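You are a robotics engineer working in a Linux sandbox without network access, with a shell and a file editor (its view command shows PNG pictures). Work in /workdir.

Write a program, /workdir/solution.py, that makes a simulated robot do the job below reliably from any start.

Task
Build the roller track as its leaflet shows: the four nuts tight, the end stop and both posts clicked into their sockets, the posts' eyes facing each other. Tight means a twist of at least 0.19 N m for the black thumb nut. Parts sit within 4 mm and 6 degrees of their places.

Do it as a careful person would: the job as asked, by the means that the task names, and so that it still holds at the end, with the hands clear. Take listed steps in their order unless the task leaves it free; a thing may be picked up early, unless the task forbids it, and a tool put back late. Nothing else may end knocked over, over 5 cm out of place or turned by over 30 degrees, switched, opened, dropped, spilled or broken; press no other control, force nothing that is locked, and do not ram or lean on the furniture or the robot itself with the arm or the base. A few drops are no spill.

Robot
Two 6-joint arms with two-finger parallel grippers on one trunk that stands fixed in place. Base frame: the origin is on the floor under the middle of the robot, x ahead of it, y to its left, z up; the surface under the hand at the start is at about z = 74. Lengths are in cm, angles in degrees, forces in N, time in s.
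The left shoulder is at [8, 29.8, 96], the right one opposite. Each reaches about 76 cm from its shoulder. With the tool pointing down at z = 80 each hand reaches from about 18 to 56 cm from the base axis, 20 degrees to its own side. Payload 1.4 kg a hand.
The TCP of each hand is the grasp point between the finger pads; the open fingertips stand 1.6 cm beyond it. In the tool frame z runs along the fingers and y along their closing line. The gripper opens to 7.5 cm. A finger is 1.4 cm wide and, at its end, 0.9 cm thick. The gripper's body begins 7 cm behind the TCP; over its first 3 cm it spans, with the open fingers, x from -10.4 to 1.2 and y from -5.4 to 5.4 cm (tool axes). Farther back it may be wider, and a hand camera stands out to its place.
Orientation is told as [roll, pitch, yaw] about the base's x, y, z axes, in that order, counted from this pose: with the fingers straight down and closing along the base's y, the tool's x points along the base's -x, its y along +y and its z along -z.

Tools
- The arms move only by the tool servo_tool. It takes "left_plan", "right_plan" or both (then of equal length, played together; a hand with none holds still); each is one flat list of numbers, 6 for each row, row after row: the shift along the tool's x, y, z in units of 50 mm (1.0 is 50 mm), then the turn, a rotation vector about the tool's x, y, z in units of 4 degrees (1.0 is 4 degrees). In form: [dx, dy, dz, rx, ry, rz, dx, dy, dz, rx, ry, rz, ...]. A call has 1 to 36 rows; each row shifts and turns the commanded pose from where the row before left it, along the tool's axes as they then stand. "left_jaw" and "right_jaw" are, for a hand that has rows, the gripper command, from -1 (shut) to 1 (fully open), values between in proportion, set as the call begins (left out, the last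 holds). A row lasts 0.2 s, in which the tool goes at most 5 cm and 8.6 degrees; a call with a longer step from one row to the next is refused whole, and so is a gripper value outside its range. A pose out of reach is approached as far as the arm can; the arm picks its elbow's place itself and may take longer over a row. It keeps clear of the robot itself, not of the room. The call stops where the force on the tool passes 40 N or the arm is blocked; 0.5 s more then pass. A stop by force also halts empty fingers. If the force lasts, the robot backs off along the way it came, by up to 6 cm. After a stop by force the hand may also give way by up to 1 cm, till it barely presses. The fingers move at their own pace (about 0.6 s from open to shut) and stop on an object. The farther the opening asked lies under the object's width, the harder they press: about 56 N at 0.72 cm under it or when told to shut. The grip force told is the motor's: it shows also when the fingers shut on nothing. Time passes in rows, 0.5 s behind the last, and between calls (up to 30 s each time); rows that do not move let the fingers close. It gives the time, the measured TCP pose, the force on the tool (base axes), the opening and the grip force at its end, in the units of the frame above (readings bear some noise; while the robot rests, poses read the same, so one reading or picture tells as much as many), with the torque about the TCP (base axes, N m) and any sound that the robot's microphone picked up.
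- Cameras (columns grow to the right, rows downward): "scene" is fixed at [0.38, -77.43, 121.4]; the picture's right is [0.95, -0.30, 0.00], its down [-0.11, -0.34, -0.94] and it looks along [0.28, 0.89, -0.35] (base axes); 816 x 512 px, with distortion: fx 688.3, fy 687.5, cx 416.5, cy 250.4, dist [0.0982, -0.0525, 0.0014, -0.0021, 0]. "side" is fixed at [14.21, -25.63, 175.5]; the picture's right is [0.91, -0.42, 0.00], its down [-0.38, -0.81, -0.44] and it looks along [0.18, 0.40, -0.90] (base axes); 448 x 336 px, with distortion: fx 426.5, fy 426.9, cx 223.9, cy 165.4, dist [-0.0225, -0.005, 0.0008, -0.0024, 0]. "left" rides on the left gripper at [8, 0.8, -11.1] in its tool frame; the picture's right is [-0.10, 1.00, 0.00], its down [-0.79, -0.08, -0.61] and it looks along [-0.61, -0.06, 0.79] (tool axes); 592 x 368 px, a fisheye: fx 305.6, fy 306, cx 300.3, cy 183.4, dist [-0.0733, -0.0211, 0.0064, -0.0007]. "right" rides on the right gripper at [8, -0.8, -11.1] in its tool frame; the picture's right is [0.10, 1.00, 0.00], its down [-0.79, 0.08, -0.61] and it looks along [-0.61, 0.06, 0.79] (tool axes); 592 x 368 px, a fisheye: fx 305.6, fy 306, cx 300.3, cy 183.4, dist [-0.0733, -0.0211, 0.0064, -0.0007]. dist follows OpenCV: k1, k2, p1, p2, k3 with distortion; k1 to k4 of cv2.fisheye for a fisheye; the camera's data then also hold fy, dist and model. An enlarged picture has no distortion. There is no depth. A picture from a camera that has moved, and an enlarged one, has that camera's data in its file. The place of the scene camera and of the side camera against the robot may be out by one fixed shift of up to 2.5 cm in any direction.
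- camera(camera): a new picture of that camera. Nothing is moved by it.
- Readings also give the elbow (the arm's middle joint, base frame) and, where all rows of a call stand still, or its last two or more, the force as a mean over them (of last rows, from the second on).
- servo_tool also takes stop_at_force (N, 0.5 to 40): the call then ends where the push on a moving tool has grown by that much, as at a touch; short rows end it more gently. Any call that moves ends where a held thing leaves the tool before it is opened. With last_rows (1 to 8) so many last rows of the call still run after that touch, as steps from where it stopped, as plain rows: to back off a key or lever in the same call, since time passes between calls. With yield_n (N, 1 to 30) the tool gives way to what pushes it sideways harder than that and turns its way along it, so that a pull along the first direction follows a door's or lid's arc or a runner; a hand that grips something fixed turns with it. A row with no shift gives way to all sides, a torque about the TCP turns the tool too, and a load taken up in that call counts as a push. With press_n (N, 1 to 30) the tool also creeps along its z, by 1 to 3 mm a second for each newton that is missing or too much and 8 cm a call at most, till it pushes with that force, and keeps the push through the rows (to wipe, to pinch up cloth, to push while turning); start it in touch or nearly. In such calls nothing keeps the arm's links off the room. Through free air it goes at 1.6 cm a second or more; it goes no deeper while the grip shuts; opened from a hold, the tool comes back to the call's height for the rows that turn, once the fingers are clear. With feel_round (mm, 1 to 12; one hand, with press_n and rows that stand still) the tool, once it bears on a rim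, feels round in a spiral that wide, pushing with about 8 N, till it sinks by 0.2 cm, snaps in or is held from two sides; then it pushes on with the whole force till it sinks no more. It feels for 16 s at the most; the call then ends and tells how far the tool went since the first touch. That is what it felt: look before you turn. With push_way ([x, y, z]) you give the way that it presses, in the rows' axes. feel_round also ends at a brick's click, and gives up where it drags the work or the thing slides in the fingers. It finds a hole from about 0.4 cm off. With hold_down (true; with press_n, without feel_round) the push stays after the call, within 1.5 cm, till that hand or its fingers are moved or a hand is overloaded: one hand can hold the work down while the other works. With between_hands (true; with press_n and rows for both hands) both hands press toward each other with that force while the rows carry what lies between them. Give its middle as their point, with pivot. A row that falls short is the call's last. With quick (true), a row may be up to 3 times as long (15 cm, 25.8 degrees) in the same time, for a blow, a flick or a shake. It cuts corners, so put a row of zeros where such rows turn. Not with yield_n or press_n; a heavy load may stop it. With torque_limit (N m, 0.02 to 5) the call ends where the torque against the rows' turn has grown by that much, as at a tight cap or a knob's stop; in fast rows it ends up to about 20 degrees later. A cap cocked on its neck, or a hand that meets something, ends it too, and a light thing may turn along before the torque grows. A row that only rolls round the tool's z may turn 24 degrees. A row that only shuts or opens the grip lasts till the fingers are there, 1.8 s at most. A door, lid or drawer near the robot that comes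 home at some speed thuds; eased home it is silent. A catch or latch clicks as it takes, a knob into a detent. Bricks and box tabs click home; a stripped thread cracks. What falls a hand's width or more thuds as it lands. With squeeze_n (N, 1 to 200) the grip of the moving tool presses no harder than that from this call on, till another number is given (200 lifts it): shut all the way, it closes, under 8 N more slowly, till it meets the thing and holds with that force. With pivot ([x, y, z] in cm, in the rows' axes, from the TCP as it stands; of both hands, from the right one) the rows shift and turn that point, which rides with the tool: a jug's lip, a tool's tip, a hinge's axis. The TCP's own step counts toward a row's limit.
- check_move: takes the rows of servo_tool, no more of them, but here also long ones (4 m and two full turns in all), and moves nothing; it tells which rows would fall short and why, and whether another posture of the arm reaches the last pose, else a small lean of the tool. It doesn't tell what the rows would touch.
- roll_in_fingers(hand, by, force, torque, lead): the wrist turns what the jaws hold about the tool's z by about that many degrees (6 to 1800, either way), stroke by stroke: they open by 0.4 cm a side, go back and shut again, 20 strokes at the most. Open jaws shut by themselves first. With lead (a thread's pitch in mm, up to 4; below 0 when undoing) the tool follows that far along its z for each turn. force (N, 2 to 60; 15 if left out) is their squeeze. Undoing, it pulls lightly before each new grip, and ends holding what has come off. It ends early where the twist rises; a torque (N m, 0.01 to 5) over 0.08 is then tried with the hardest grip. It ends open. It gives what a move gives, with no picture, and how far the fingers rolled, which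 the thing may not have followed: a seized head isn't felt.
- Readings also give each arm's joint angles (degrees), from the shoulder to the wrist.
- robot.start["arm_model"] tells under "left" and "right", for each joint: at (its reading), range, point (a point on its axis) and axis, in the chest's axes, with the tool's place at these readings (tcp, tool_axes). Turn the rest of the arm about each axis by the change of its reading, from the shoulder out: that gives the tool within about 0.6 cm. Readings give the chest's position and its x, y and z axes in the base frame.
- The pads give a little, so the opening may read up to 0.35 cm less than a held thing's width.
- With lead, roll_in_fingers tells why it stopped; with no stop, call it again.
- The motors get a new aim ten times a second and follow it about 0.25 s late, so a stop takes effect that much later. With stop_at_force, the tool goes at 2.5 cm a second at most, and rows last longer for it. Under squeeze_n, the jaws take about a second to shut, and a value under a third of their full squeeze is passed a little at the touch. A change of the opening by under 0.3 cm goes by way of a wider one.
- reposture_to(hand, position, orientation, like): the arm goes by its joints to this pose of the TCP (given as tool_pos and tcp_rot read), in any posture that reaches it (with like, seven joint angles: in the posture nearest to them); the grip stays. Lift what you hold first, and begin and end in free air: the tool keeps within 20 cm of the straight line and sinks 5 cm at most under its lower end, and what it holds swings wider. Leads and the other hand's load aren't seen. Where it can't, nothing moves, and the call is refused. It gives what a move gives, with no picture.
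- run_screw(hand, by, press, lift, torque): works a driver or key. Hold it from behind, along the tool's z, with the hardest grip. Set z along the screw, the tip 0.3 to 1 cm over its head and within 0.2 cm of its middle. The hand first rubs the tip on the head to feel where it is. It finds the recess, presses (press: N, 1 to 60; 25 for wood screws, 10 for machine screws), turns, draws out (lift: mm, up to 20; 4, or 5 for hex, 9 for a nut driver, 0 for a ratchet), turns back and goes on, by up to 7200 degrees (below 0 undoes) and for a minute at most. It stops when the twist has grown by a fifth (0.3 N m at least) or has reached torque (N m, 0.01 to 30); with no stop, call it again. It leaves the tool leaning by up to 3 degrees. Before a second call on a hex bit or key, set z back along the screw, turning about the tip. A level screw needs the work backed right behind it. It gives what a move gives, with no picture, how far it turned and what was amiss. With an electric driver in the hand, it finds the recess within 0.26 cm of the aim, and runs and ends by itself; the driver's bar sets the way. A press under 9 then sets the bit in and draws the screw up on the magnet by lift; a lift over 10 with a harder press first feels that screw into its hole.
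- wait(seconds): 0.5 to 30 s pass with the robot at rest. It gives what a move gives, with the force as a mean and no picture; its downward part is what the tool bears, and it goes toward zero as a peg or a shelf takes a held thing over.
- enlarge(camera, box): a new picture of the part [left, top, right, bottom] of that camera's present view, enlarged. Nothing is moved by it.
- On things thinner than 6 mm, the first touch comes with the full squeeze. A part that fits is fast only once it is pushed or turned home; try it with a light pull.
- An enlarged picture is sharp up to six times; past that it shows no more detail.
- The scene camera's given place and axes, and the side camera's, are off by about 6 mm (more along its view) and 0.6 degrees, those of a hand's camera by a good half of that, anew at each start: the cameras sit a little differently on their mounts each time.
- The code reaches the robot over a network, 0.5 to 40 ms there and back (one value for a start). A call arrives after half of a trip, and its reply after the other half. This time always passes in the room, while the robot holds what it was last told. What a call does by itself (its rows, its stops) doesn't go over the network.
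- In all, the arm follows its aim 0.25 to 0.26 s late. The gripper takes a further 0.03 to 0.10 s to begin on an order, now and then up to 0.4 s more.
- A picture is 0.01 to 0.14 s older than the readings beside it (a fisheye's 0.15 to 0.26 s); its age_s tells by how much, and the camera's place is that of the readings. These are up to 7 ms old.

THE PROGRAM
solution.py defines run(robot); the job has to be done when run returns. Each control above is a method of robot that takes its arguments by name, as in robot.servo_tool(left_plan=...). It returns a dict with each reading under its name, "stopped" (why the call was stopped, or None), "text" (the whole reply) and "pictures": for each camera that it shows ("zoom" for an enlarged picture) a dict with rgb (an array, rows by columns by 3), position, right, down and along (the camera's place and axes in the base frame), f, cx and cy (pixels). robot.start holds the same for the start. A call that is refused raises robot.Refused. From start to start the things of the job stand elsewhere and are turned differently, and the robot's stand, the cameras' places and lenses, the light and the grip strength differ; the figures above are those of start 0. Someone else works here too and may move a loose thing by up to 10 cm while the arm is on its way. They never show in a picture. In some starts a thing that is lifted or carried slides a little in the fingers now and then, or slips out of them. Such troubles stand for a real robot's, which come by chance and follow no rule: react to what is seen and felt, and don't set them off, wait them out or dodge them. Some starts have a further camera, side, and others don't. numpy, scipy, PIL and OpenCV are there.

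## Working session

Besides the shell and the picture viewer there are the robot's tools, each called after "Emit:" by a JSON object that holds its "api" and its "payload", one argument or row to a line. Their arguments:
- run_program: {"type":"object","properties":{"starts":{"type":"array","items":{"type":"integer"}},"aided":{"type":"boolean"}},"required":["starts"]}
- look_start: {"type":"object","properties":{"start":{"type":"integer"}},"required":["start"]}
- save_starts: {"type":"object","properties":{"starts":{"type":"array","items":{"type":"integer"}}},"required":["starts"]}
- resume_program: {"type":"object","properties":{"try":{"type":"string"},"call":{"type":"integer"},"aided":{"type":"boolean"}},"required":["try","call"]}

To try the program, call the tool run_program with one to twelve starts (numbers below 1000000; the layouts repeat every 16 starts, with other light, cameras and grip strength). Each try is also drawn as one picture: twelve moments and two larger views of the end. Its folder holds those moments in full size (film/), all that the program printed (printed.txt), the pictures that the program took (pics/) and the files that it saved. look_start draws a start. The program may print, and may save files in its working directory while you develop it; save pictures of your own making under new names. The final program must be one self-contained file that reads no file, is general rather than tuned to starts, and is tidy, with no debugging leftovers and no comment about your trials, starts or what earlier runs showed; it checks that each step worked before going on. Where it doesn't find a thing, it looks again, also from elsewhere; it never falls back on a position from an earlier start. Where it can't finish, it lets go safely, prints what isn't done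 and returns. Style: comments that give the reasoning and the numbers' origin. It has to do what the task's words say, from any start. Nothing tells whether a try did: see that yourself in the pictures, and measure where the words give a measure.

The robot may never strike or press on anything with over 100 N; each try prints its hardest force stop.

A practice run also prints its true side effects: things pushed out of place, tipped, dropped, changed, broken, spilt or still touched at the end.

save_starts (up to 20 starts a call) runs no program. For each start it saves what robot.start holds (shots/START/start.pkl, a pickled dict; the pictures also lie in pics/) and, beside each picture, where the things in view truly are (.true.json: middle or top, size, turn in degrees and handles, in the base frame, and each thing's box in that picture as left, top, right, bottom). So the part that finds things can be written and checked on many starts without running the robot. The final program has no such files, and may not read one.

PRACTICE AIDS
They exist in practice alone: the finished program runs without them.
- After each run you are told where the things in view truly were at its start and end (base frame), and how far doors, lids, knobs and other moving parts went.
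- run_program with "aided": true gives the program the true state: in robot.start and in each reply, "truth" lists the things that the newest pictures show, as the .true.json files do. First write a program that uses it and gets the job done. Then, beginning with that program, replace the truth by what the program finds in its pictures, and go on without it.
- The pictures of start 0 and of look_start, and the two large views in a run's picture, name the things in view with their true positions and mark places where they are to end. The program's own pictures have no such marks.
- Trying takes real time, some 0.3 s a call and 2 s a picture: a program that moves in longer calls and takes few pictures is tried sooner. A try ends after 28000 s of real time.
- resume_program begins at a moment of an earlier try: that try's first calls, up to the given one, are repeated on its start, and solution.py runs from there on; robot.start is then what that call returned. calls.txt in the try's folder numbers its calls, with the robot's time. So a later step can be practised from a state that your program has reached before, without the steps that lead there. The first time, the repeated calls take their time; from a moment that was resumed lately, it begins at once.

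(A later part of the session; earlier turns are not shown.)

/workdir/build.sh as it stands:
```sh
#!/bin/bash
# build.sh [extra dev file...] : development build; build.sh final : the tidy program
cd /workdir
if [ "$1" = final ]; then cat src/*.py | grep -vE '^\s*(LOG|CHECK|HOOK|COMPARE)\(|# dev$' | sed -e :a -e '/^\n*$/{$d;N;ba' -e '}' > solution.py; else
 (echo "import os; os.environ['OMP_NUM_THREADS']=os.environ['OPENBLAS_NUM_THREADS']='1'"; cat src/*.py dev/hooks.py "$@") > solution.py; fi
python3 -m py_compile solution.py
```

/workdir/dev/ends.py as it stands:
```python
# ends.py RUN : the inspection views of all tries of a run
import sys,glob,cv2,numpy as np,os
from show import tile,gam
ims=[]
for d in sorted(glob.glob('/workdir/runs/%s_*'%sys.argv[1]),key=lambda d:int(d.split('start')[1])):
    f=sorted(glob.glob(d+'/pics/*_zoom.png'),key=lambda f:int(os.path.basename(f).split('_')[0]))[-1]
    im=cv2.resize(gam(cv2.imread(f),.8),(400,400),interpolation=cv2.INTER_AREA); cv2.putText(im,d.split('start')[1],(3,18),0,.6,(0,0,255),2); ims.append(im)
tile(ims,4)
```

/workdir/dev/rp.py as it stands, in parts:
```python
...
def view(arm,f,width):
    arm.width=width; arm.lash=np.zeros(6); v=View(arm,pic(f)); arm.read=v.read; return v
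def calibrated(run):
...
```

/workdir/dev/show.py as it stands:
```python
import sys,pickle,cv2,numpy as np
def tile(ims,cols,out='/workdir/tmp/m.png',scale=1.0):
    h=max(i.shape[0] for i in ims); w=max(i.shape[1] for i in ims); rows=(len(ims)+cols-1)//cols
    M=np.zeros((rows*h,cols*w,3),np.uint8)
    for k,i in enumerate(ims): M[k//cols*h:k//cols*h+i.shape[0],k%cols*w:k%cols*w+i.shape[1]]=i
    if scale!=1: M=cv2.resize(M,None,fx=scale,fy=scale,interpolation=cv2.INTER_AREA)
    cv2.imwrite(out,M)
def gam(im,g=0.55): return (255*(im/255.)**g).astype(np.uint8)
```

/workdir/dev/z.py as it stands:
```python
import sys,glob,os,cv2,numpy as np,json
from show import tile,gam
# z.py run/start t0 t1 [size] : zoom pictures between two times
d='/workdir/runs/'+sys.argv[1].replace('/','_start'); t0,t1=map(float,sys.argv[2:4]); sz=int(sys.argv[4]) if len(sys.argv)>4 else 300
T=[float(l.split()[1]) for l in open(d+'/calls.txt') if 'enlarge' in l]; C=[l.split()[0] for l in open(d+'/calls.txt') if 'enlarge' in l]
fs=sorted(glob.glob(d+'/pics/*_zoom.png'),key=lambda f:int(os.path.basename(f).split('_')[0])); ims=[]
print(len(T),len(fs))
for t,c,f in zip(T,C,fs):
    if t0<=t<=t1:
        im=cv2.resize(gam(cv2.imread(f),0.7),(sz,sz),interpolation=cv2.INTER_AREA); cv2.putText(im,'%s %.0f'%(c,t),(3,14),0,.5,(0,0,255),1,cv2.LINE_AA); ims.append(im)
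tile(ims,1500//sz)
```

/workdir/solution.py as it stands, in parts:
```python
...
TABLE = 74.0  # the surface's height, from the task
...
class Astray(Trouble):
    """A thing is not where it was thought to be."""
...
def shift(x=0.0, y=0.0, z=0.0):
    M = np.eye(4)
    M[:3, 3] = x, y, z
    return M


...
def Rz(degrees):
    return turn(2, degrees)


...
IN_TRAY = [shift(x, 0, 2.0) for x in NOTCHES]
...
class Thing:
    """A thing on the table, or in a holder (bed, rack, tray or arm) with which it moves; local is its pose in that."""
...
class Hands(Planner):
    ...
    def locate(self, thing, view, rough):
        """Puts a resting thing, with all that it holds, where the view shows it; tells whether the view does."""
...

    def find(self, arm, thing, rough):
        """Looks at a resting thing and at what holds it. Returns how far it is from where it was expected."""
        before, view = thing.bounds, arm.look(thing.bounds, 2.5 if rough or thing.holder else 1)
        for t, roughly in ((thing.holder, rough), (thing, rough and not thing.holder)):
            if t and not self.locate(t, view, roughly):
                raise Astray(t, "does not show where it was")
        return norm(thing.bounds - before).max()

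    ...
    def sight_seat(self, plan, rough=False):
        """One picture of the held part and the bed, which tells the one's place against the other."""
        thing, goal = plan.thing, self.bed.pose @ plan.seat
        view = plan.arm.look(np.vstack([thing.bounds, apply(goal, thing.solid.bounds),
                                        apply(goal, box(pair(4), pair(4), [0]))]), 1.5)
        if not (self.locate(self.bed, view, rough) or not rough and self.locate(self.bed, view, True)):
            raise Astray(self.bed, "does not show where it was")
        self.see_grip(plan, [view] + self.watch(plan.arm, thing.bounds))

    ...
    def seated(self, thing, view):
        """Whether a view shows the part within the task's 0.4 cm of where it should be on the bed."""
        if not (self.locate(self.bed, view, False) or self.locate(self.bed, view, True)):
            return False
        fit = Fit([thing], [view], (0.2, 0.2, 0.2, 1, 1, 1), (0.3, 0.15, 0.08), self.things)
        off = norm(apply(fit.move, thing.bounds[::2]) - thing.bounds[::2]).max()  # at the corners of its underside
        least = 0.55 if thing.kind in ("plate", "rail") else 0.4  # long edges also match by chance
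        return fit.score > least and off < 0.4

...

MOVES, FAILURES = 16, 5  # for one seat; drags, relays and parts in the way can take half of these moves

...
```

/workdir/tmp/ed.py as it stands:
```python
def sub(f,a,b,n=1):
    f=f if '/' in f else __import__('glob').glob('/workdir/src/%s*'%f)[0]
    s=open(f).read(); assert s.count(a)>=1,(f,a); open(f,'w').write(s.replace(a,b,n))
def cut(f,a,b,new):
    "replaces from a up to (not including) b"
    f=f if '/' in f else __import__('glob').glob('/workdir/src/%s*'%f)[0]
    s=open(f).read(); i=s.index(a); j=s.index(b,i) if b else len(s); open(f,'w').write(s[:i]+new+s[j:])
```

```bash
cd /workdir; PYTHONPATH=tmp python3 - <<'E'
from ed import *
sub('70','''    def find(self, arm, thing, rough):''','''    def relocate(self, thing, view, rough=False):
        """As locate, but a fine fit that finds no edges within its 0.3 cm is followed by a rough one."""
        return self.locate(thing, view, rough) or not rough and self.locate(thing, view, True)

    def find(self, arm, thing, rough):''')
sub('70','''        for t, roughly in ((thing.holder, rough), (thing, rough and not thing.holder)):
            if t and not self.locate(t, view, roughly):
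                raise Astray(t, "does not show where it was")
''','''        if not self.relocate(thing.holder or thing, view, rough):
            raise Astray(thing.holder or thing, "does not show where it was")
        if thing.holder and not self.locate(thing, view, False):
            raise Astray(thing, "does not show where it was")
''')
sub('70','''        if not (self.locate(self.bed, view, rough) or not rough and self.locate(self.bed, view, True)):''','''        if not self.relocate(self.bed, view, rough):''')
sub('70','''        if not (self.locate(self.bed, view, False) or self.locate(self.bed, view, True)):''','''        if not self.relocate(self.bed, view):''')
sub('80','MOVES, FAILURES = 16, 5 ','MOVES, FAILURES = 20, 7 ')
E
./build.sh final; awk 'length>120{print FILENAME": "FNR}' solution.py; python3 dev/lint.py 2>&1 | grep -v "unused local" | head -5; diff solution.py tmp/solution_040.py; grep -nE "LOG|HOOK|CHECK\(|COMPARE|open\(|# dev" solution.py | head
cd dev; cat > v11.py <<'E'
from rp import *
job,P=calibrated('040/86'); arm=job.arms[1]
rail=Thing('rail',shift(58.1+.5,-9.3,TABLE)@Rz(-89)); job.things.append(rail)
v=view(arm,P[279],3.0); arm.look=lambda *a:v
print(job.find(arm,rail,False),rail.middle)
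tray=job.things[1]; r=Thing('roller',IN_TRAY[0],tray); job.things.append(r)
try: print(job.find(arm,r,False))
except Astray as e: print('astray',e)
E
python3 v11.py; cp ../solution.py ../tmp/solution_041.py
```

```text
unused globals {'run'}
never read set()
never set set()
[]
2031,2034d2030
<     def relocate(self, thing, view, rough=False):
<         """As locate, but a fine fit that finds no edges within its 0.3 cm is followed by a rough one."""
<         return self.locate(thing, view, rough) or not rough and self.locate(thing, view, True)
< 
2038,2041c2034,2036
<         if not self.relocate(thing.holder or thing, view, rough):
<             raise Astray(thing.holder or thing, "does not show where it was")
<         if thing.holder and not self.locate(thing, view, False):
<             raise Astray(thing, "does not show where it was")
---
>         for t, roughly in ((thing.holder, rough), (thing, rough and not thing.holder)):
>             if t and not self.locate(t, view, roughly):
>                 raise Astray(t, "does not show where it was")
2242c2237
<         if not self.relocate(self.bed, view, rough):
---
>         if not (self.locate(self.bed, view, rough) or not rough and self.locate(self.bed, view, True)):
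2354c2349
<         if not self.relocate(self.bed, view):
---
>         if not (self.locate(self.bed, view, False) or self.locate(self.bed, view, True)):
2422c2417
< MOVES, FAILURES = 20, 7  # for one seat; drags, relays and parts in the way can take half of these moves
---
> MOVES, FAILURES = 16, 5  # for one seat; drags, relays and parts in the way can take half of these moves
locate rail [ 0.07 -0.44  0.09  0.    0.06  1.65] 0.24576315425606984 293
locate rail [-0.07 -0.71 -0.11  0.    0.83 -0.12] 0.8936738235025146 301
lengthwise 0.25 0.09215686274509594
0.790894860662124 [57.89 -9.25 74.47]
locate tray [-0.01 -0.02 -0.03  0.    0.   -0.03] 0.025287282800737 41
locate tray [ 0.13 -0.2  -0.16  0.02  0.01 -0.09] 0.031072461949724937 49
astray the tray does not show where it was
```

Emit:
{"api": "run_program", "payload": {
  "starts": [87,88,89,90,91,92,93,94,95,96]
}}

```text
start 87: the program ran to its end; ended at 2179 s after 916 calls; force stops 0; side effects: none; picture: runs/042_start87/film.png
truly, at the start (base frame, cm): track bed middle [32.1, 19.2, 77.9], turned -85.0 degrees; notched side plate middle [45.1, 19.1, 77.1], turned -88.0 degrees; guide rail middle [52.2, -9.0, 74.6], turned -83.0 degrees; notched side plate middle [50.3, 19.2, 77.1], turned -88.0 degrees; guide rail middle [58.2, -6.1, 74.6], turned -84.0 degrees; track roller middle [26.8, -1.4, 76.0], turned -92.0 degrees; track roller middle [26.7, -5.0, 76.0], turned -92.0 degrees; track roller middle [26.6, -8.6, 76.0], turned -92.0 degrees; track roller middle [26.5, -12.2, 76.0], turned -92.0 degrees; track roller middle [26.4, -15.8, 76.0], turned -92.0 degrees; black thumb nut middle [55.9, 30.0, 74.7], turned -93.0 degrees; black thumb nut middle [38.1, 0.0, 74.7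], turned -168.0 degrees; black thumb nut middle [34.6, -16.8, 74.7], turned 29.0 degrees; black thumb nut middle [45.3, -13.1, 74.7], turned 173.0 degrees; light sender middle [43.4, 2.1, 78.2], turned 156.0 degrees; reflector post middle [57.0, 11.5, 78.2], turned -95.0 degrees
truly, at the end (base frame, cm): track bed middle [32.1, 19.2, 77.9], turned -85.0 degrees; notched side plate middle [35.7, 19.6, 77.3], turned 95.0 degrees; guide rail middle [35.7, 19.6, 80.2], turned 95.0 degrees; notched side plate middle [28.5, 18.9, 77.3], turned 95.0 degrees; guide rail middle [28.5, 18.9, 80.2], turned 95.0 degrees; track roller middle [31.3, 26.5, 78.4], turned -85.0 degrees; track roller middle [31.9, 19.3, 78.4], turned -85.0 degrees; track roller middle [32.3, 15.7, 78.4], turned 95.0 degrees; track roller middle [32.6, 12.0, 78.4], turned -85.0 degrees; track roller middle [31.6, 22.9, 78.4], turned -85.0 degrees; black thumb nut middle [36.6, 8.7, 81.5], turned 120.0 degrees; black thumb nut middle [27.5, 29.6, 81.5], turned 28.0 degrees; black thumb nut middle [29.5, 8.1, 81.5], turned 89.0 degrees; black thumb nut middle [34.7, 30.2, 81.5], turned 120.0 degrees; light sender middle [56.0, 26.3, 78.2], turned 15.0 degrees; reflector post middle [57.0, 11.5, 78.2], turned -95.0 degrees
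Trouble while putting in a plate: the plate slipped out of the fingers
Trouble while putting in a nut: the nut slipped out of the fingers
Trouble while putting in a stop: the stop slipped out of the fingers
Trouble while putting in a stop: the stop cannot be brought to its seat from where it seems to be
Trouble while putting in a stop: the stop cannot be brought to its seat from where it seems to be
Trouble while putting in a stop: the stop cannot be brought to its seat from where it seems to be
Trouble while putting in a stop: the stop cannot be brought to its seat from where it seems to be
Trouble while putting in a stop: the stop cannot be brought to its seat from where it seems to be
Trouble while putting in a stop: the stop cannot be brought to its seat from where it seems to be
Stopped: a stop could not be put in
Not done: stop, reflector, sender

start 88: the program ran to its end; ended at 2002 s after 895 calls; force stops 0; side effects: none; picture: runs/042_start88/film.png
truly, at the start (base frame, cm): track bed middle [29.9, 24.7, 77.9], turned -88.0 degrees; notched side plate middle [42.4, 25.9, 77.1], turned -93.0 degrees; guide rail middle [46.3, 0.7, 74.6], turned -89.0 degrees; notched side plate middle [47.5, 25.6, 77.1], turned -93.0 degrees; guide rail middle [53.7, -0.8, 74.6], turned -92.0 degrees; track roller middle [22.7, 6.2, 76.0], turned -93.0 degrees; track roller middle [22.5, 2.6, 76.0], turned -93.0 degrees; track roller middle [22.3, -0.9, 76.0], turned -93.0 degrees; track roller middle [22.1, -4.5, 76.0], turned -93.0 degrees; track roller middle [21.9, -8.1, 76.0], turned -93.0 degrees; black thumb nut middle [34.4, -11.3, 74.7], turned 138.0 degrees; black thumb nut middle [49.0, -17.6, 74.7], turned -68.0 degrees; black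 thumb nut middle [53.3, 26.2, 74.7], turned 145.0 degrees; black thumb nut middle [39.9, -1.7, 74.7], turned -27.0 degrees; light sender middle [33.9, -6.3, 78.2], turned -126.0 degrees; reflector post middle [33.6, 8.1, 78.2], turned 8.0 degrees
truly, at the end (base frame, cm): track bed middle [30.0, 24.7, 77.9], turned -88.0 degrees; notched side plate middle [33.5, 24.9, 77.3], turned 92.0 degrees; guide rail middle [33.5, 24.9, 80.2], turned -88.0 degrees; notched side plate middle [26.3, 24.6, 77.3], turned 92.0 degrees; guide rail middle [26.4, 24.6, 80.2], turned 92.0 degrees; track roller middle [29.6, 32.0, 78.4], turned -88.0 degrees; track roller middle [29.7, 28.4, 78.4], turned -88.0 degrees; track roller middle [29.8, 24.8, 78.4], turned -88.0 degrees; track roller middle [29.9, 21.2, 78.4], turned -88.0 degrees; track roller middle [30.2, 17.6, 78.4], turned -88.0 degrees; black thumb nut middle [33.2, 35.7, 81.5], turned 175.0 degrees; black thumb nut middle [26.0, 35.4, 81.5], turned -26.0 degrees; black thumb nut middle [26.8, 13.8, 81.5], turned 150.0 degrees; black thumb nut middle [34.0, 14.1, 81.5], turned -22.0 degrees; light sender middle [23.8, 24.5, 79.2], turned -88.0 degrees; reflector post middle [36.1, 25.0, 79.2], turned -88.0 degrees
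Trouble while putting in a nut: the nut does not show where it was
All parts are put in.

start 89: the program ran to its end; ended at 1971 s after 926 calls; force stops 0; side effects: none; picture: runs/042_start89/film.png
truly, at the start (base frame, cm): track bed middle [37.8, 10.5, 77.9], turned -96.0 degrees; notched side plate middle [50.8, 20.1, 77.1], turned -88.0 degrees; guide rail middle [57.8, -12.7, 74.6], turned -93.0 degrees; notched side plate middle [56.0, 20.3, 77.1], turned -88.0 degrees; guide rail middle [61.9, -16.5, 74.6], turned -89.0 degrees; track roller middle [34.9, -9.6, 76.0], turned -91.0 degrees; track roller middle [34.9, -13.2, 76.0], turned -91.0 degrees; track roller middle [34.8, -16.8, 76.0], turned -91.0 degrees; track roller middle [34.7, -20.4, 76.0], turned -91.0 degrees; track roller middle [34.7, -24.0, 76.0], turned -91.0 degrees; black thumb nut middle [54.9, 3.4, 74.7], turned 102.0 degrees; black thumb nut middle [50.5, -4.1, 74.7], turned 51.0 degrees; black thumb nut middle [27.2, -8.2, 74.7], turned -176.0 degrees; black thumb nut middle [57.7, -31.7, 74.7], turned 152.0 degrees; light sender middle [44.2, -22.5, 78.2], turned 92.0 degrees; reflector post middle [48.7, -28.4, 78.2], turned -112.0 degrees
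truly, at the end (base frame, cm): track bed middle [37.8, 10.5, 77.9], turned -96.0 degrees; notched side plate middle [41.3, 10.2, 77.3], turned 84.0 degrees; guide rail middle [41.3, 10.1, 80.2], turned -96.0 degrees; notched side plate middle [34.1, 10.9, 77.3], turned 84.0 degrees; guide rail middle [34.1, 10.8, 80.2], turned -96.0 degrees; track roller middle [38.4, 17.7, 78.4], turned -96.0 degrees; track roller middle [38.2, 14.1, 78.4], turned -96.0 degrees; track roller middle [37.6, 10.6, 78.4], turned -96.0 degrees; track roller middle [37.4, 7.0, 78.4], turned -96.0 degrees; track roller middle [36.9, 3.4, 78.4], turned -96.0 degrees; black thumb nut middle [33.1, 0.1, 81.5], turned 37.0 degrees; black thumb nut middle [42.4, 20.9, 81.5], turned -75.0 degrees; black thumb nut middle [40.2, -0.6, 81.5], turned 145.0 degrees; black thumb nut middle [35.3, 21.6, 81.5], turned 149.0 degrees; light sender middle [31.6, 11.1, 79.2], turned -96.0 degrees; reflector post middle [43.9, 9.9, 79.2], turned -96.0 degrees
Trouble while putting in a stop: the stop does not snap in
All parts are put in.

start 90: the program ran to its end; ended at 2117 s after 998 calls; force stops 0; side effects: none; picture: runs/042_start90/film.png
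truly, at the start (base frame, cm): track bed middle [35.5, 19.5, 77.9], turned -89.0 degrees; notched side plate middle [53.3, 30.4, 77.1], turned -107.0 degrees; guide rail middle [57.4, -4.0, 74.6], turned -90.0 degrees; notched side plate middle [58.2, 28.9, 77.1], turned -107.0 degrees; guide rail middle [61.9, 0.1, 74.6], turned -91.0 degrees; track roller middle [35.7, 0.5, 76.0], turned -98.0 degrees; track roller middle [35.2, -3.1, 76.0], turned -98.0 degrees; track roller middle [34.7, -6.6, 76.0], turned -98.0 degrees; track roller middle [34.1, -10.2, 76.0], turned -98.0 degrees; track roller middle [33.6, -13.8, 76.0], turned -98.0 degrees; black thumb nut middle [44.8, 0.9, 74.7], turned -87.0 degrees; black thumb nut middle [46.7, -9.8, 74.7], turned -63.0 degrees; black thumb nut middle [53.4, 15.5, 74.7], turned -101.0 degrees; black thumb nut middle [52.1, -4.0, 74.7], turned 174.0 degrees; light sender middle [53.0, -9.9, 78.2], turned 68.0 degrees; reflector post middle [49.7, 0.8, 78.2], turned -98.0 degrees
truly, at the end (base frame, cm): track bed middle [35.5, 19.6, 77.9], turned -89.0 degrees; notched side plate middle [39.1, 19.7, 77.3], turned 91.0 degrees; guide rail middle [39.1, 19.7, 80.2], turned -89.0 degrees; notched side plate middle [31.9, 19.6, 77.3], turned -89.0 degrees; guide rail middle [31.9, 19.6, 80.2], turned -89.0 degrees; track roller middle [35.2, 26.8, 78.4], turned -89.0 degrees; track roller middle [35.3, 23.3, 78.4], turned -89.0 degrees; track roller middle [35.3, 19.7, 78.4], turned -89.0 degrees; track roller middle [35.4, 16.0, 78.4], turned -89.0 degrees; track roller middle [35.6, 12.4, 78.4], turned -89.0 degrees; black thumb nut middle [38.9, 30.4, 81.5], turned 94.0 degrees; black thumb nut middle [32.1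, 8.7, 81.5], turned 84.0 degrees; black thumb nut middle [39.3, 8.8, 81.5], turned -93.0 degrees; black thumb nut middle [31.7, 30.3, 81.5], turned 33.0 degrees; light sender middle [29.3, 19.5, 79.2], turned -89.0 degrees; reflector post middle [41.6, 19.7, 79.2], turned -89.0 degrees
All parts are put in.

start 91: the program ran to its end; ended at 2062 s after 960 calls; force stops 0; side effects: none; picture: runs/042_start91/film.png
truly, at the start (base frame, cm): track bed middle [37.7, 10.5, 77.9], turned -97.0 degrees; notched side plate middle [52.9, 11.8, 77.1], turned -89.0 degrees; guide rail middle [57.8, -12.6, 74.6], turned -84.0 degrees; notched side plate middle [58.1, 11.9, 77.1], turned -89.0 degrees; guide rail middle [63.7, -16.7, 74.6], turned -88.0 degrees; track roller middle [34.0, -9.2, 76.0], turned -94.0 degrees; track roller middle [33.7, -12.8, 76.0], turned -94.0 degrees; track roller middle [33.5, -16.4, 76.0], turned -94.0 degrees; track roller middle [33.2, -20.0, 76.0], turned -94.0 degrees; track roller middle [33.0, -23.6, 76.0], turned -94.0 degrees; black thumb nut middle [42.9, -8.0, 74.7], turned 29.0 degrees; black thumb nut middle [30.2, -29.2, 74.7], turned 10.0 degrees; black thumb nut middle [43.1, -24.3, 74.7], turned -7.0 degrees; black thumb nut middle [49.7, -8.3, 74.7], turned -119.0 degrees; light sender middle [39.3, -30.2, 78.2], turned -88.0 degrees; reflector post middle [63.3, 15.0, 78.2], turned -144.0 degrees
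truly, at the end (base frame, cm): track bed middle [37.7, 10.5, 77.9], turned -97.0 degrees; notched side plate middle [41.3, 10.1, 77.3], turned 83.0 degrees; guide rail middle [41.3, 10.2, 80.2], turned -97.0 degrees; notched side plate middle [34.1, 10.9, 77.3], turned -97.0 degrees; guide rail middle [34.1, 10.9, 80.2], turned -97.0 degrees; track roller middle [38.6, 17.7, 78.4], turned -96.0 degrees; track roller middle [38.1, 14.1, 78.4], turned -96.0 degrees; track roller middle [37.6, 10.5, 78.4], turned -96.0 degrees; track roller middle [37.2, 7.0, 78.4], turned -96.0 degrees; track roller middle [36.8, 3.3, 78.4], turned -96.0 degrees; black thumb nut middle [40.1, -0.6, 81.5], turned 39.0 degrees; black thumb nut middle [42.6, 20.8, 81.5], turned 5.0 degrees; black thumb nut middle [35.4, 21.7, 81.5], turned -128.0 degrees; black thumb nut middle [32.9, 0.2, 81.5], turned 20.0 degrees; light sender middle [31.6, 11.2, 79.2], turned -97.0 degrees; reflector post middle [43.9, 9.8, 79.2], turned -98.0 degrees
Trouble while putting in a plate: the hand does not get down to the plate
All parts are put in.

start 92: the program ran to its end; ended at 1923 s after 867 calls; force stops 0; side effects: none; picture: runs/042_start92/film.png
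truly, at the start (base frame, cm): track bed middle [32.6, 13.9, 77.9], turned -88.0 degrees; notched side plate middle [48.6, 20.2, 77.1], turned -72.0 degrees; guide rail middle [52.9, -6.2, 74.6], turned -88.0 degrees; notched side plate middle [53.5, 21.8, 77.1], turned -72.0 degrees; guide rail middle [57.6, -15.3, 74.6], turned -93.0 degrees; track roller middle [27.9, -3.7, 76.0], turned -88.0 degrees; track roller middle [28.1, -7.3, 76.0], turned -88.0 degrees; track roller middle [28.2, -10.9, 76.0], turned -88.0 degrees; track roller middle [28.3, -14.5, 76.0], turned -88.0 degrees; track roller middle [28.4, -18.1, 76.0], turned -88.0 degrees; black thumb nut middle [47.4, -11.1, 74.7], turned -150.0 degrees; black thumb nut middle [36.7, -12.3, 74.7], turned -108.0 degrees; black thumb nut middle [45.3, 5.6, 74.7], turned -164.0 degrees; black thumb nut middle [42.5, -22.5, 74.7], turned -87.0 degrees; light sender middle [48.2, -6.1, 78.2], turned -102.0 degrees; reflector post middle [42.1, -7.2, 78.2], turned 137.0 degrees
truly, at the end (base frame, cm): track bed middle [32.6, 13.9, 77.9], turned -88.0 degrees; notched side plate middle [36.2, 14.1, 77.3], turned -88.0 degrees; guide rail middle [29.0, 13.8, 80.2], turned -88.0 degrees; notched side plate middle [28.9, 13.9, 77.3], turned -88.0 degrees; guide rail middle [36.1, 14.0, 80.2], turned -88.0 degrees; track roller middle [32.2, 21.2, 78.4], turned -88.0 degrees; track roller middle [32.4, 17.6, 78.4], turned -88.0 degrees; track roller middle [32.5, 14.0, 78.4], turned -88.0 degrees; track roller middle [32.7, 10.4, 78.4], turned -88.0 degrees; track roller middle [32.7, 6.8, 78.4], turned -88.0 degrees; black thumb nut middle [35.8, 24.8, 81.5], turned 53.0 degrees; black thumb nut middle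 [29.3, 3.0, 81.5], turned -89.0 degrees; black thumb nut middle [36.5, 3.3, 81.5], turned 21.0 degrees; black thumb nut middle [28.6, 24.6, 81.5], turned -106.0 degrees; light sender middle [26.4, 13.8, 79.2], turned -89.0 degrees; reflector post middle [38.7, 14.1, 79.2], turned -90.0 degrees
All parts are put in.

start 93: the program ran to its end; ended at 2037 s after 941 calls; force stops 0; side effects: none; picture: runs/042_start93/film.png
truly, at the start (base frame, cm): track bed middle [30.4, 8.3, 77.9], turned -90.0 degrees; notched side plate middle [42.0, 17.1, 77.1], turned -91.0 degrees; guide rail middle [52.2, -17.0, 74.6], turned -83.0 degrees; notched side plate middle [47.2, 17.0, 77.1], turned -91.0 degrees; guide rail middle [57.8, -13.9, 74.6], turned -90.0 degrees; track roller middle [28.2, -9.7, 76.0], turned -90.0 degrees; track roller middle [28.2, -13.3, 76.0], turned -90.0 degrees; track roller middle [28.2, -16.9, 76.0], turned -90.0 degrees; track roller middle [28.2, -20.5, 76.0], turned -90.0 degrees; track roller middle [28.2, -24.1, 76.0], turned -90.0 degrees; black thumb nut middle [55.9, 6.8, 74.7], turned -2.0 degrees; black thumb nut middle [38.8, -7.8, 74.7], turned 50.0 degrees; black thumb nut middle [44.2, -28.9, 74.7], turned 64.0 degrees; black thumb nut middle [27.2, -29.7, 74.7], turned 50.0 degrees; light sender middle [55.6, 14.1, 78.2], turned 48.0 degrees; reflector post middle [37.3, -29.0, 78.2], turned 59.0 degrees
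truly, at the end (base frame, cm): track bed middle [30.4, 8.3, 77.9], turned -90.0 degrees; notched side plate middle [34.0, 8.4, 77.3], turned 90.0 degrees; guide rail middle [34.0, 8.4, 80.2], turned -90.0 degrees; notched side plate middle [26.8, 8.4, 77.3], turned 90.0 degrees; guide rail middle [26.8, 8.4, 80.2], turned 89.0 degrees; track roller middle [30.5, 15.6, 78.4], turned -91.0 degrees; track roller middle [30.4, 12.1, 78.4], turned 90.0 degrees; track roller middle [30.3, 8.4, 78.4], turned 89.0 degrees; track roller middle [30.3, 4.9, 78.4], turned 90.0 degrees; track roller middle [30.4, 1.2, 78.4], turned -90.0 degrees; black thumb nut middle [26.7, -2.4, 81.5], turned 20.0 degrees; black thumb nut middle [33.9, -2.5, 81.5], turned 108.0 degrees; black thumb nut middle [26.9, 19.2, 81.5], turned -121.0 degrees; black thumb nut middle [34.1, 19.1, 81.5], turned -92.0 degrees; light sender middle [24.3, 8.4, 79.2], turned -90.0 degrees; reflector post middle [36.6, 8.3, 79.2], turned -90.0 degrees
All parts are put in.

start 94: the program ran to its end; ended at 1980 s after 911 calls; force stops 0; side effects: none; picture: runs/042_start94/film.png
truly, at the start (base frame, cm): track bed middle [43.9, 24.3, 77.9], turned -89.0 degrees; notched side plate middle [56.4, 27.2, 77.1], turned -94.0 degrees; guide rail middle [59.6, -3.0, 74.6], turned -90.0 degrees; notched side plate middle [61.5, 26.8, 77.1], turned -94.0 degrees; guide rail middle [66.0, -0.2, 74.6], turned -83.0 degrees; track roller middle [39.3, 6.4, 76.0], turned -90.0 degrees; track roller middle [39.3, 2.8, 76.0], turned -90.0 degrees; track roller middle [39.3, -0.8, 76.0], turned -90.0 degrees; track roller middle [39.3, -4.4, 76.0], turned -90.0 degrees; track roller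 middle [39.3, -8.0, 76.0], turned -90.0 degrees; black thumb nut middle [57.3, 13.1, 74.7], turned -77.0 degrees; black thumb nut middle [39.7, -13.6, 74.7], turned -155.0 degrees; black thumb nut middle [47.3, -11.8, 74.7], turned -28.0 degrees; black thumb nut middle [54.6, 5.4, 74.7], turned -145.0 degrees; light sender middle [66.9, 36.2, 78.2], turned -24.0 degrees; reflector post middle [47.1, -4.4, 78.2], turned -9.0 degrees
truly, at the end (base frame, cm): track bed middle [43.9, 24.3, 77.9], turned -89.0 degrees; notched side plate middle [47.5, 24.4, 77.3], turned 91.0 degrees; guide rail middle [47.6, 24.4, 80.2], turned 91.0 degrees; notched side plate middle [40.3, 24.3, 77.3], turned 91.0 degrees; guide rail middle [40.4, 24.3, 80.2], turned -89.0 degrees; track roller middle [43.6, 31.5, 78.4], turned -90.0 degrees; track roller middle [43.7, 27.9, 78.4], turned -90.0 degrees; track roller middle [43.9, 24.3, 78.4], turned -89.0 degrees; track roller middle [43.8, 20.7, 78.4], turned -89.0 degrees; track roller middle [44.1, 17.1, 78.4], turned -89.0 degrees; black thumb nut middle [47.7, 13.6, 81.5], turned 168.0 degrees; black thumb nut middle [47.3, 35.2, 81.5], turned 156.0 degrees; black thumb nut middle [40.1, 35.1, 81.5], turned 41.0 degrees; black thumb nut middle [40.5, 13.5, 81.5], turned 24.0 degrees; light sender middle [37.8, 24.2, 79.2], turned -89.0 degrees; reflector post middle [50.1, 24.4, 79.2], turned -89.0 degrees
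All parts are put in.

start 95: the program ran to its end; ended at 1970 s after 932 calls; force stops 0; side effects: none; picture: runs/042_start95/film.png
truly, at the start (base frame, cm): track bed middle [32.3, 15.2, 77.9], turned -100.0 degrees; notched side plate middle [46.2, 19.2, 77.1], turned -92.0 degrees; guide rail middle [52.7, -6.3, 74.6], turned -91.0 degrees; notched side plate middle [51.4, 19.0, 77.1], turned -92.0 degrees; guide rail middle [56.3, -5.0, 74.6], turned -91.0 degrees; track roller middle [31.7, -3.7, 76.0], turned -92.0 degrees; track roller middle [31.6, -7.3, 76.0], turned -92.0 degrees; track roller middle [31.5, -10.9, 76.0], turned -92.0 degrees; track roller middle [31.3, -14.5, 76.0], turned -92.0 degrees; track roller middle [31.2, -18.1, 76.0], turned -92.0 degrees; black thumb nut middle [48.3, 4.7, 74.7], turned -152.0 degrees; black thumb nut middle [42.8, -3.8, 74.7], turned 118.0 degrees; black thumb nut middle [46.0, -16.4, 74.7], turned 139.0 degrees; black thumb nut middle [35.5, -24.8, 74.7], turned -46.0 degrees; light sender middle [56.9, 10.5, 78.2], turned -100.0 degrees; reflector post middle [26.8, -24.2, 78.2], turned -86.0 degrees
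truly, at the end (base frame, cm): track bed middle [32.3, 15.2, 77.9], turned -100.0 degrees; notched side plate middle [35.9, 14.6, 77.3], turned 80.0 degrees; guide rail middle [35.9, 14.6, 80.2], turned -100.0 degrees; notched side plate middle [28.8, 15.9, 77.3], turned 80.0 degrees; guide rail middle [28.8, 15.8, 80.2], turned -100.0 degrees; track roller middle [33.5, 22.4, 78.4], turned -100.0 degrees; track roller middle [32.8, 18.8, 78.4], turned -100.0 degrees; track roller middle [32.2, 15.3, 78.4], turned -100.0 degrees; track roller middle [31.7, 11.8, 78.4], turned -100.0 degrees; track roller middle [31.0, 8.2, 78.4], turned -100.0 degrees; black thumb nut middle [34.0, 3.9, 81.5], turned -140.0 degrees; black thumb nut middle [26.9, 5.2, 81.5], turned 164.0 degrees; black thumb nut middle [37.8, 25.1, 81.5], turned 174.0 degrees; black thumb nut middle [30.7, 26.4, 81.5], turned 165.0 degrees; light sender middle [26.3, 16.3, 79.2], turned -100.0 degrees; reflector post middle [38.4, 14.1, 79.2], turned -99.0 degrees
All parts are put in.

start 96: the program ran to its end; ended at 2326 s after 978 calls; force stops 1, the hardest at 45 N; side effects: none; picture: runs/042_start96/film.png
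truly, at the start (base frame, cm): track bed middle [31.3, 27.6, 77.9], turned -95.0 degrees; notched side plate middle [50.4, 30.6, 77.1], turned -111.0 degrees; guide rail middle [50.0, -5.5, 74.6], turned -90.0 degrees; notched side plate middle [55.3, 28.8, 77.1], turned -111.0 degrees; guide rail middle [57.3, 5.8, 74.6], turned -96.0 degrees; track roller middle [29.3, 6.4, 76.0], turned -90.0 degrees; track roller middle [29.3, 2.8, 76.0], turned -90.0 degrees; track roller middle [29.3, -0.8, 76.0], turned -90.0 degrees; track roller middle [29.3, -4.4, 76.0], turned -90.0 degrees; track roller middle [29.3, -8.0, 76.0], turned -90.0 degrees; black thumb nut middle [39.8, 8.9, 74.7], turned 82.0 degrees; black thumb nut middle [39.9, -10.7, 74.7], turned -100.0 degrees; black thumb nut middle [21.8, -5.5, 74.7], turned -131.0 degrees; black thumb nut middle [42.1, -16.2, 74.7], turned -91.0 degrees; light sender middle [45.4, 6.0, 78.2], turned 102.0 degrees; reflector post middle [43.0, -2.4, 78.2], turned -102.0 degrees
truly, at the end (base frame, cm): track bed middle [31.3, 27.6, 77.9], turned -95.0 degrees; notched side plate middle [34.9, 27.3, 77.3], turned 85.0 degrees; guide rail middle [34.8, 27.3, 80.2], turned 85.0 degrees; notched side plate middle [27.7, 27.9, 77.3], turned 85.0 degrees; guide rail middle [27.7, 27.9, 80.2], turned 85.0 degrees; track roller middle [31.8, 34.7, 78.4], turned -95.0 degrees; track roller middle [31.5, 31.2, 78.4], turned -95.0 degrees; track roller middle [31.1, 27.6, 78.4], turned -94.0 degrees; track roller middle [30.8, 24.0, 78.4], turned -95.0 degrees; track roller middle [30.5, 20.4, 78.4], turned -95.0 degrees; black thumb nut middle [34.0, 16.5, 81.5], turned -57.0 degrees; black thumb nut middle [26.8,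 17.1, 81.5], turned -57.0 degrees; black thumb nut middle [28.7, 38.7, 81.5], turned -13.0 degrees; black thumb nut middle [35.8, 38.0, 81.5], turned 5.0 degrees; light sender middle [25.2, 28.1, 79.2], turned -94.0 degrees; reflector post middle [37.4, 27.1, 79.2], turned -93.0 degrees
Trouble while putting in a rail: the rail has moved
Trouble while putting in a nut: the hand does not get down to the nut
Trouble while putting in a nut: the hand does not get down to the nut
Trouble while putting in a nut: the hand does not get down to the nut
Trouble while putting in a nut: the nut is not rightly between the fingers, which shut to 0.0 cm
Trouble while putting in a nut: the hand does not get down to the nut
Trouble while putting in a nut: the hand does not get down to the nut
All parts are put in.
```

```bash
cd /workdir/dev; python3 ends.py 042; cp ../tmp/m.png ../tmp/m1.png; tail -n 75 ../runs/042_start87/calls.txt | awk '{printf "%s:%s:%s ",$1,$2,substr($4,1,3)}'; echo; python3 z.py 042/87 1850 2060 250; grep -n -i -E "stop|force" ../runs/042_start96/calls.txt | head; cmp ../solution.py ../runs/042_start96/solution.py && echo same
```

```text
842:1967.7:ser 843:1973.4:ser 844:1975.0:ser 845:1980.9:ser 846:1982.0:ser 847:1984.6:ser 848:1990.4:ser 849:1991.9:ser 850:1997.8:ser 851:1999.0:ser 852:2001.7:ser 853:2007.5:ser 854:2009.0:ser 855:2015.0:ser 856:2017.7:ser 857:2023.7:ser 858:2025.2:ser 859:2031.2:ser 860:2032.3:ser 861:2034.9:ser 862:2036.3:ser 863:2037.9:ser 864:2039.2:ser 865:2040.4:ser 866:2042.1:ser 867:2043.0:ser 868:2044.0:ser 869:2045.0:ser 870:2046.0:ser 871:2046.9:ser 872:2047.8:ser 873:2048.8:ser 874:2049.7:ser 875:2050.7:ser 876:2051.6:ser 877:2053.4:ser 878:2055.1:ser 879:2055.1:enl 880:2060.3:ser 881:2060.3:enl 882:2062.3:ser 883:2062.3:enl 884:2063.8:ser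 885:2065.4:ser 886:2066.7:ser 887:2068.6:ser 888:2070.2:ser 889:2071.7:ser 890:2073.5:ser 891:2078.6:ser 892:2082.8:ser 893:2082.8:enl 894:2086.2:ser 895:2086.3:enl 896:2099.0:ser 897:2099.0:enl 898:2102.7:ser 899:2102.7:enl 900:2116.0:ser 901:2116.1:enl 902:2119.5:ser 903:2119.6:enl 904:2133.3:ser 905:2133.3:enl 906:2136.7:ser 907:2136.8:enl 908:2148.0:ser 909:2148.0:enl 910:2151.6:ser 911:2151.7:enl 912:2164.0:ser 913:2164.0:enl 914:2167.4:ser 915:2167.4:enl 916:2179.3:ser 
240 240
same
```

View /workdir/tmp/m1.png

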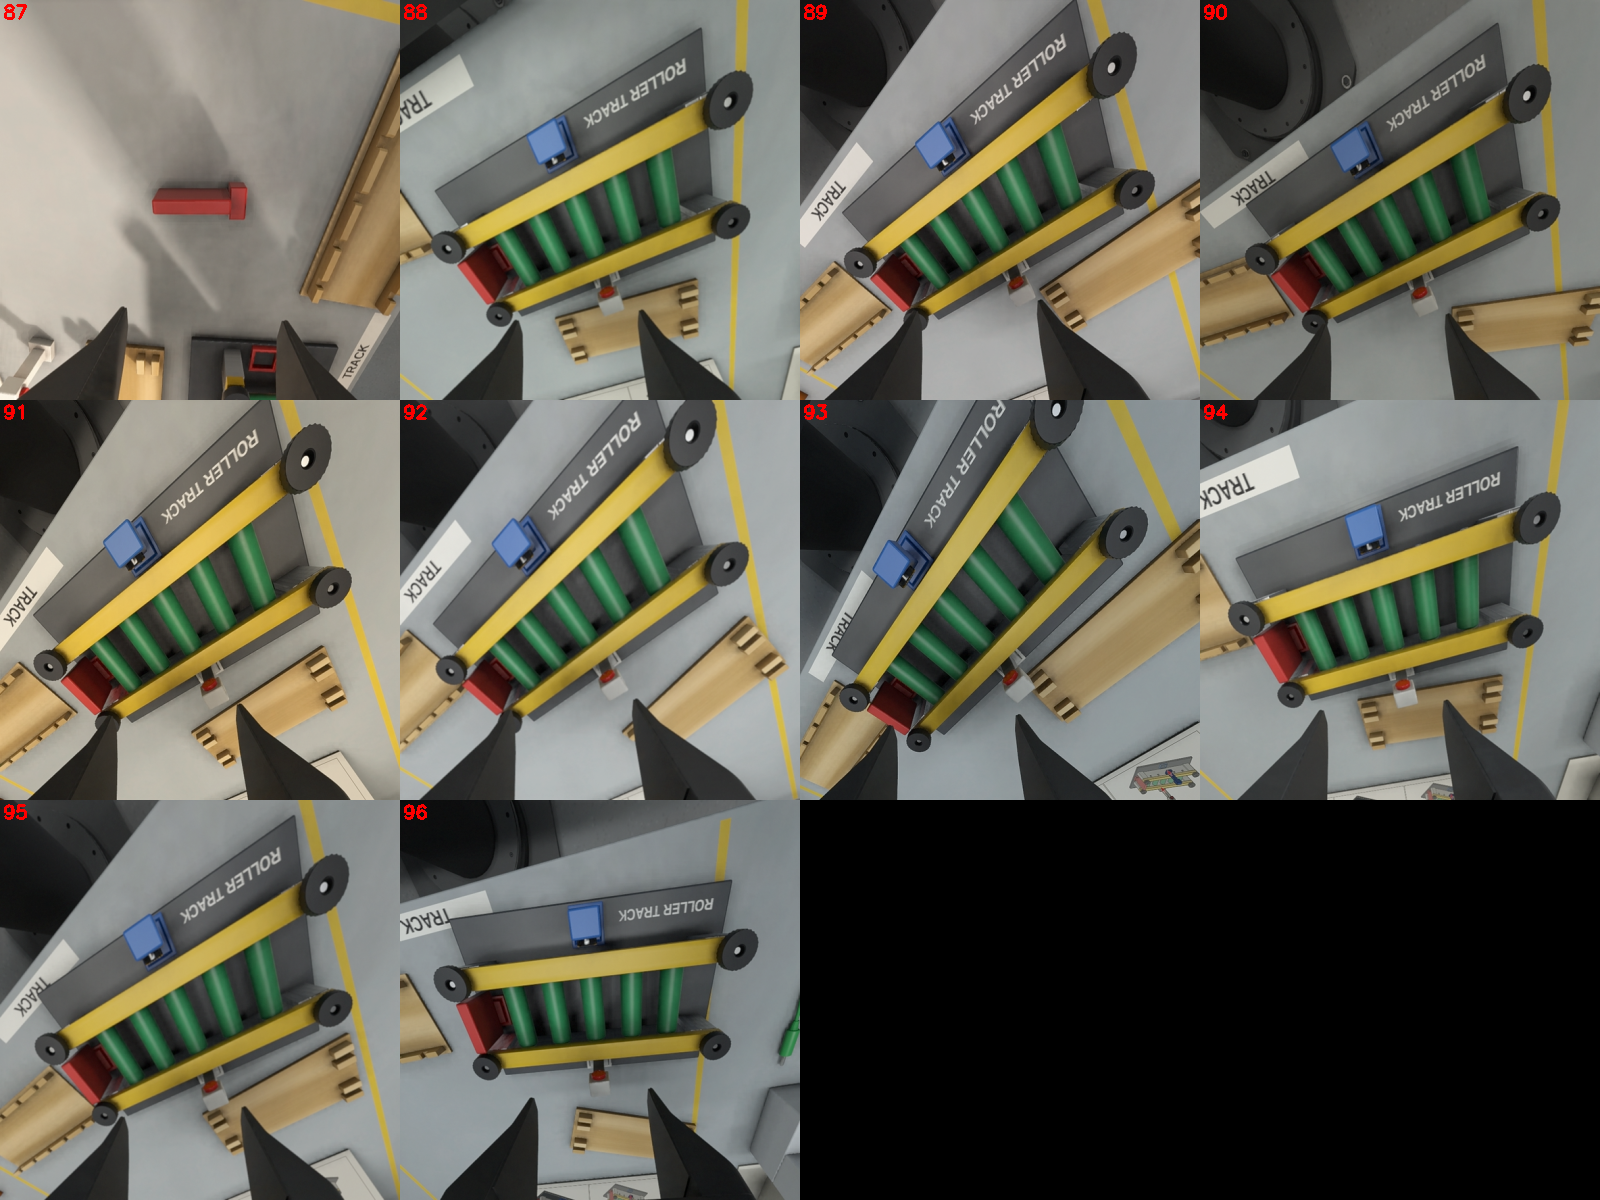

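View /workdir/tmp/m.png

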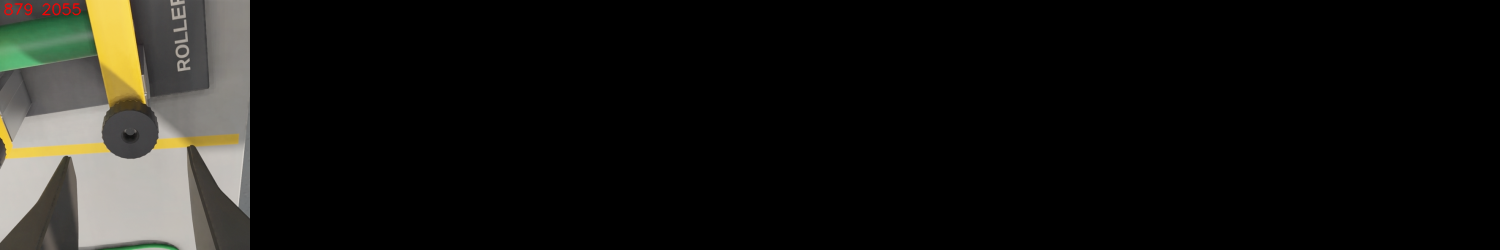

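Emit:
{"api": "save_starts", "payload": {
  "starts": [87]
}}

```text
shots/87: start.pkl, pics/000_scene.true.json, pics/000_right.true.json, pics/000_left.true.json, pics/000_side.true.json
```

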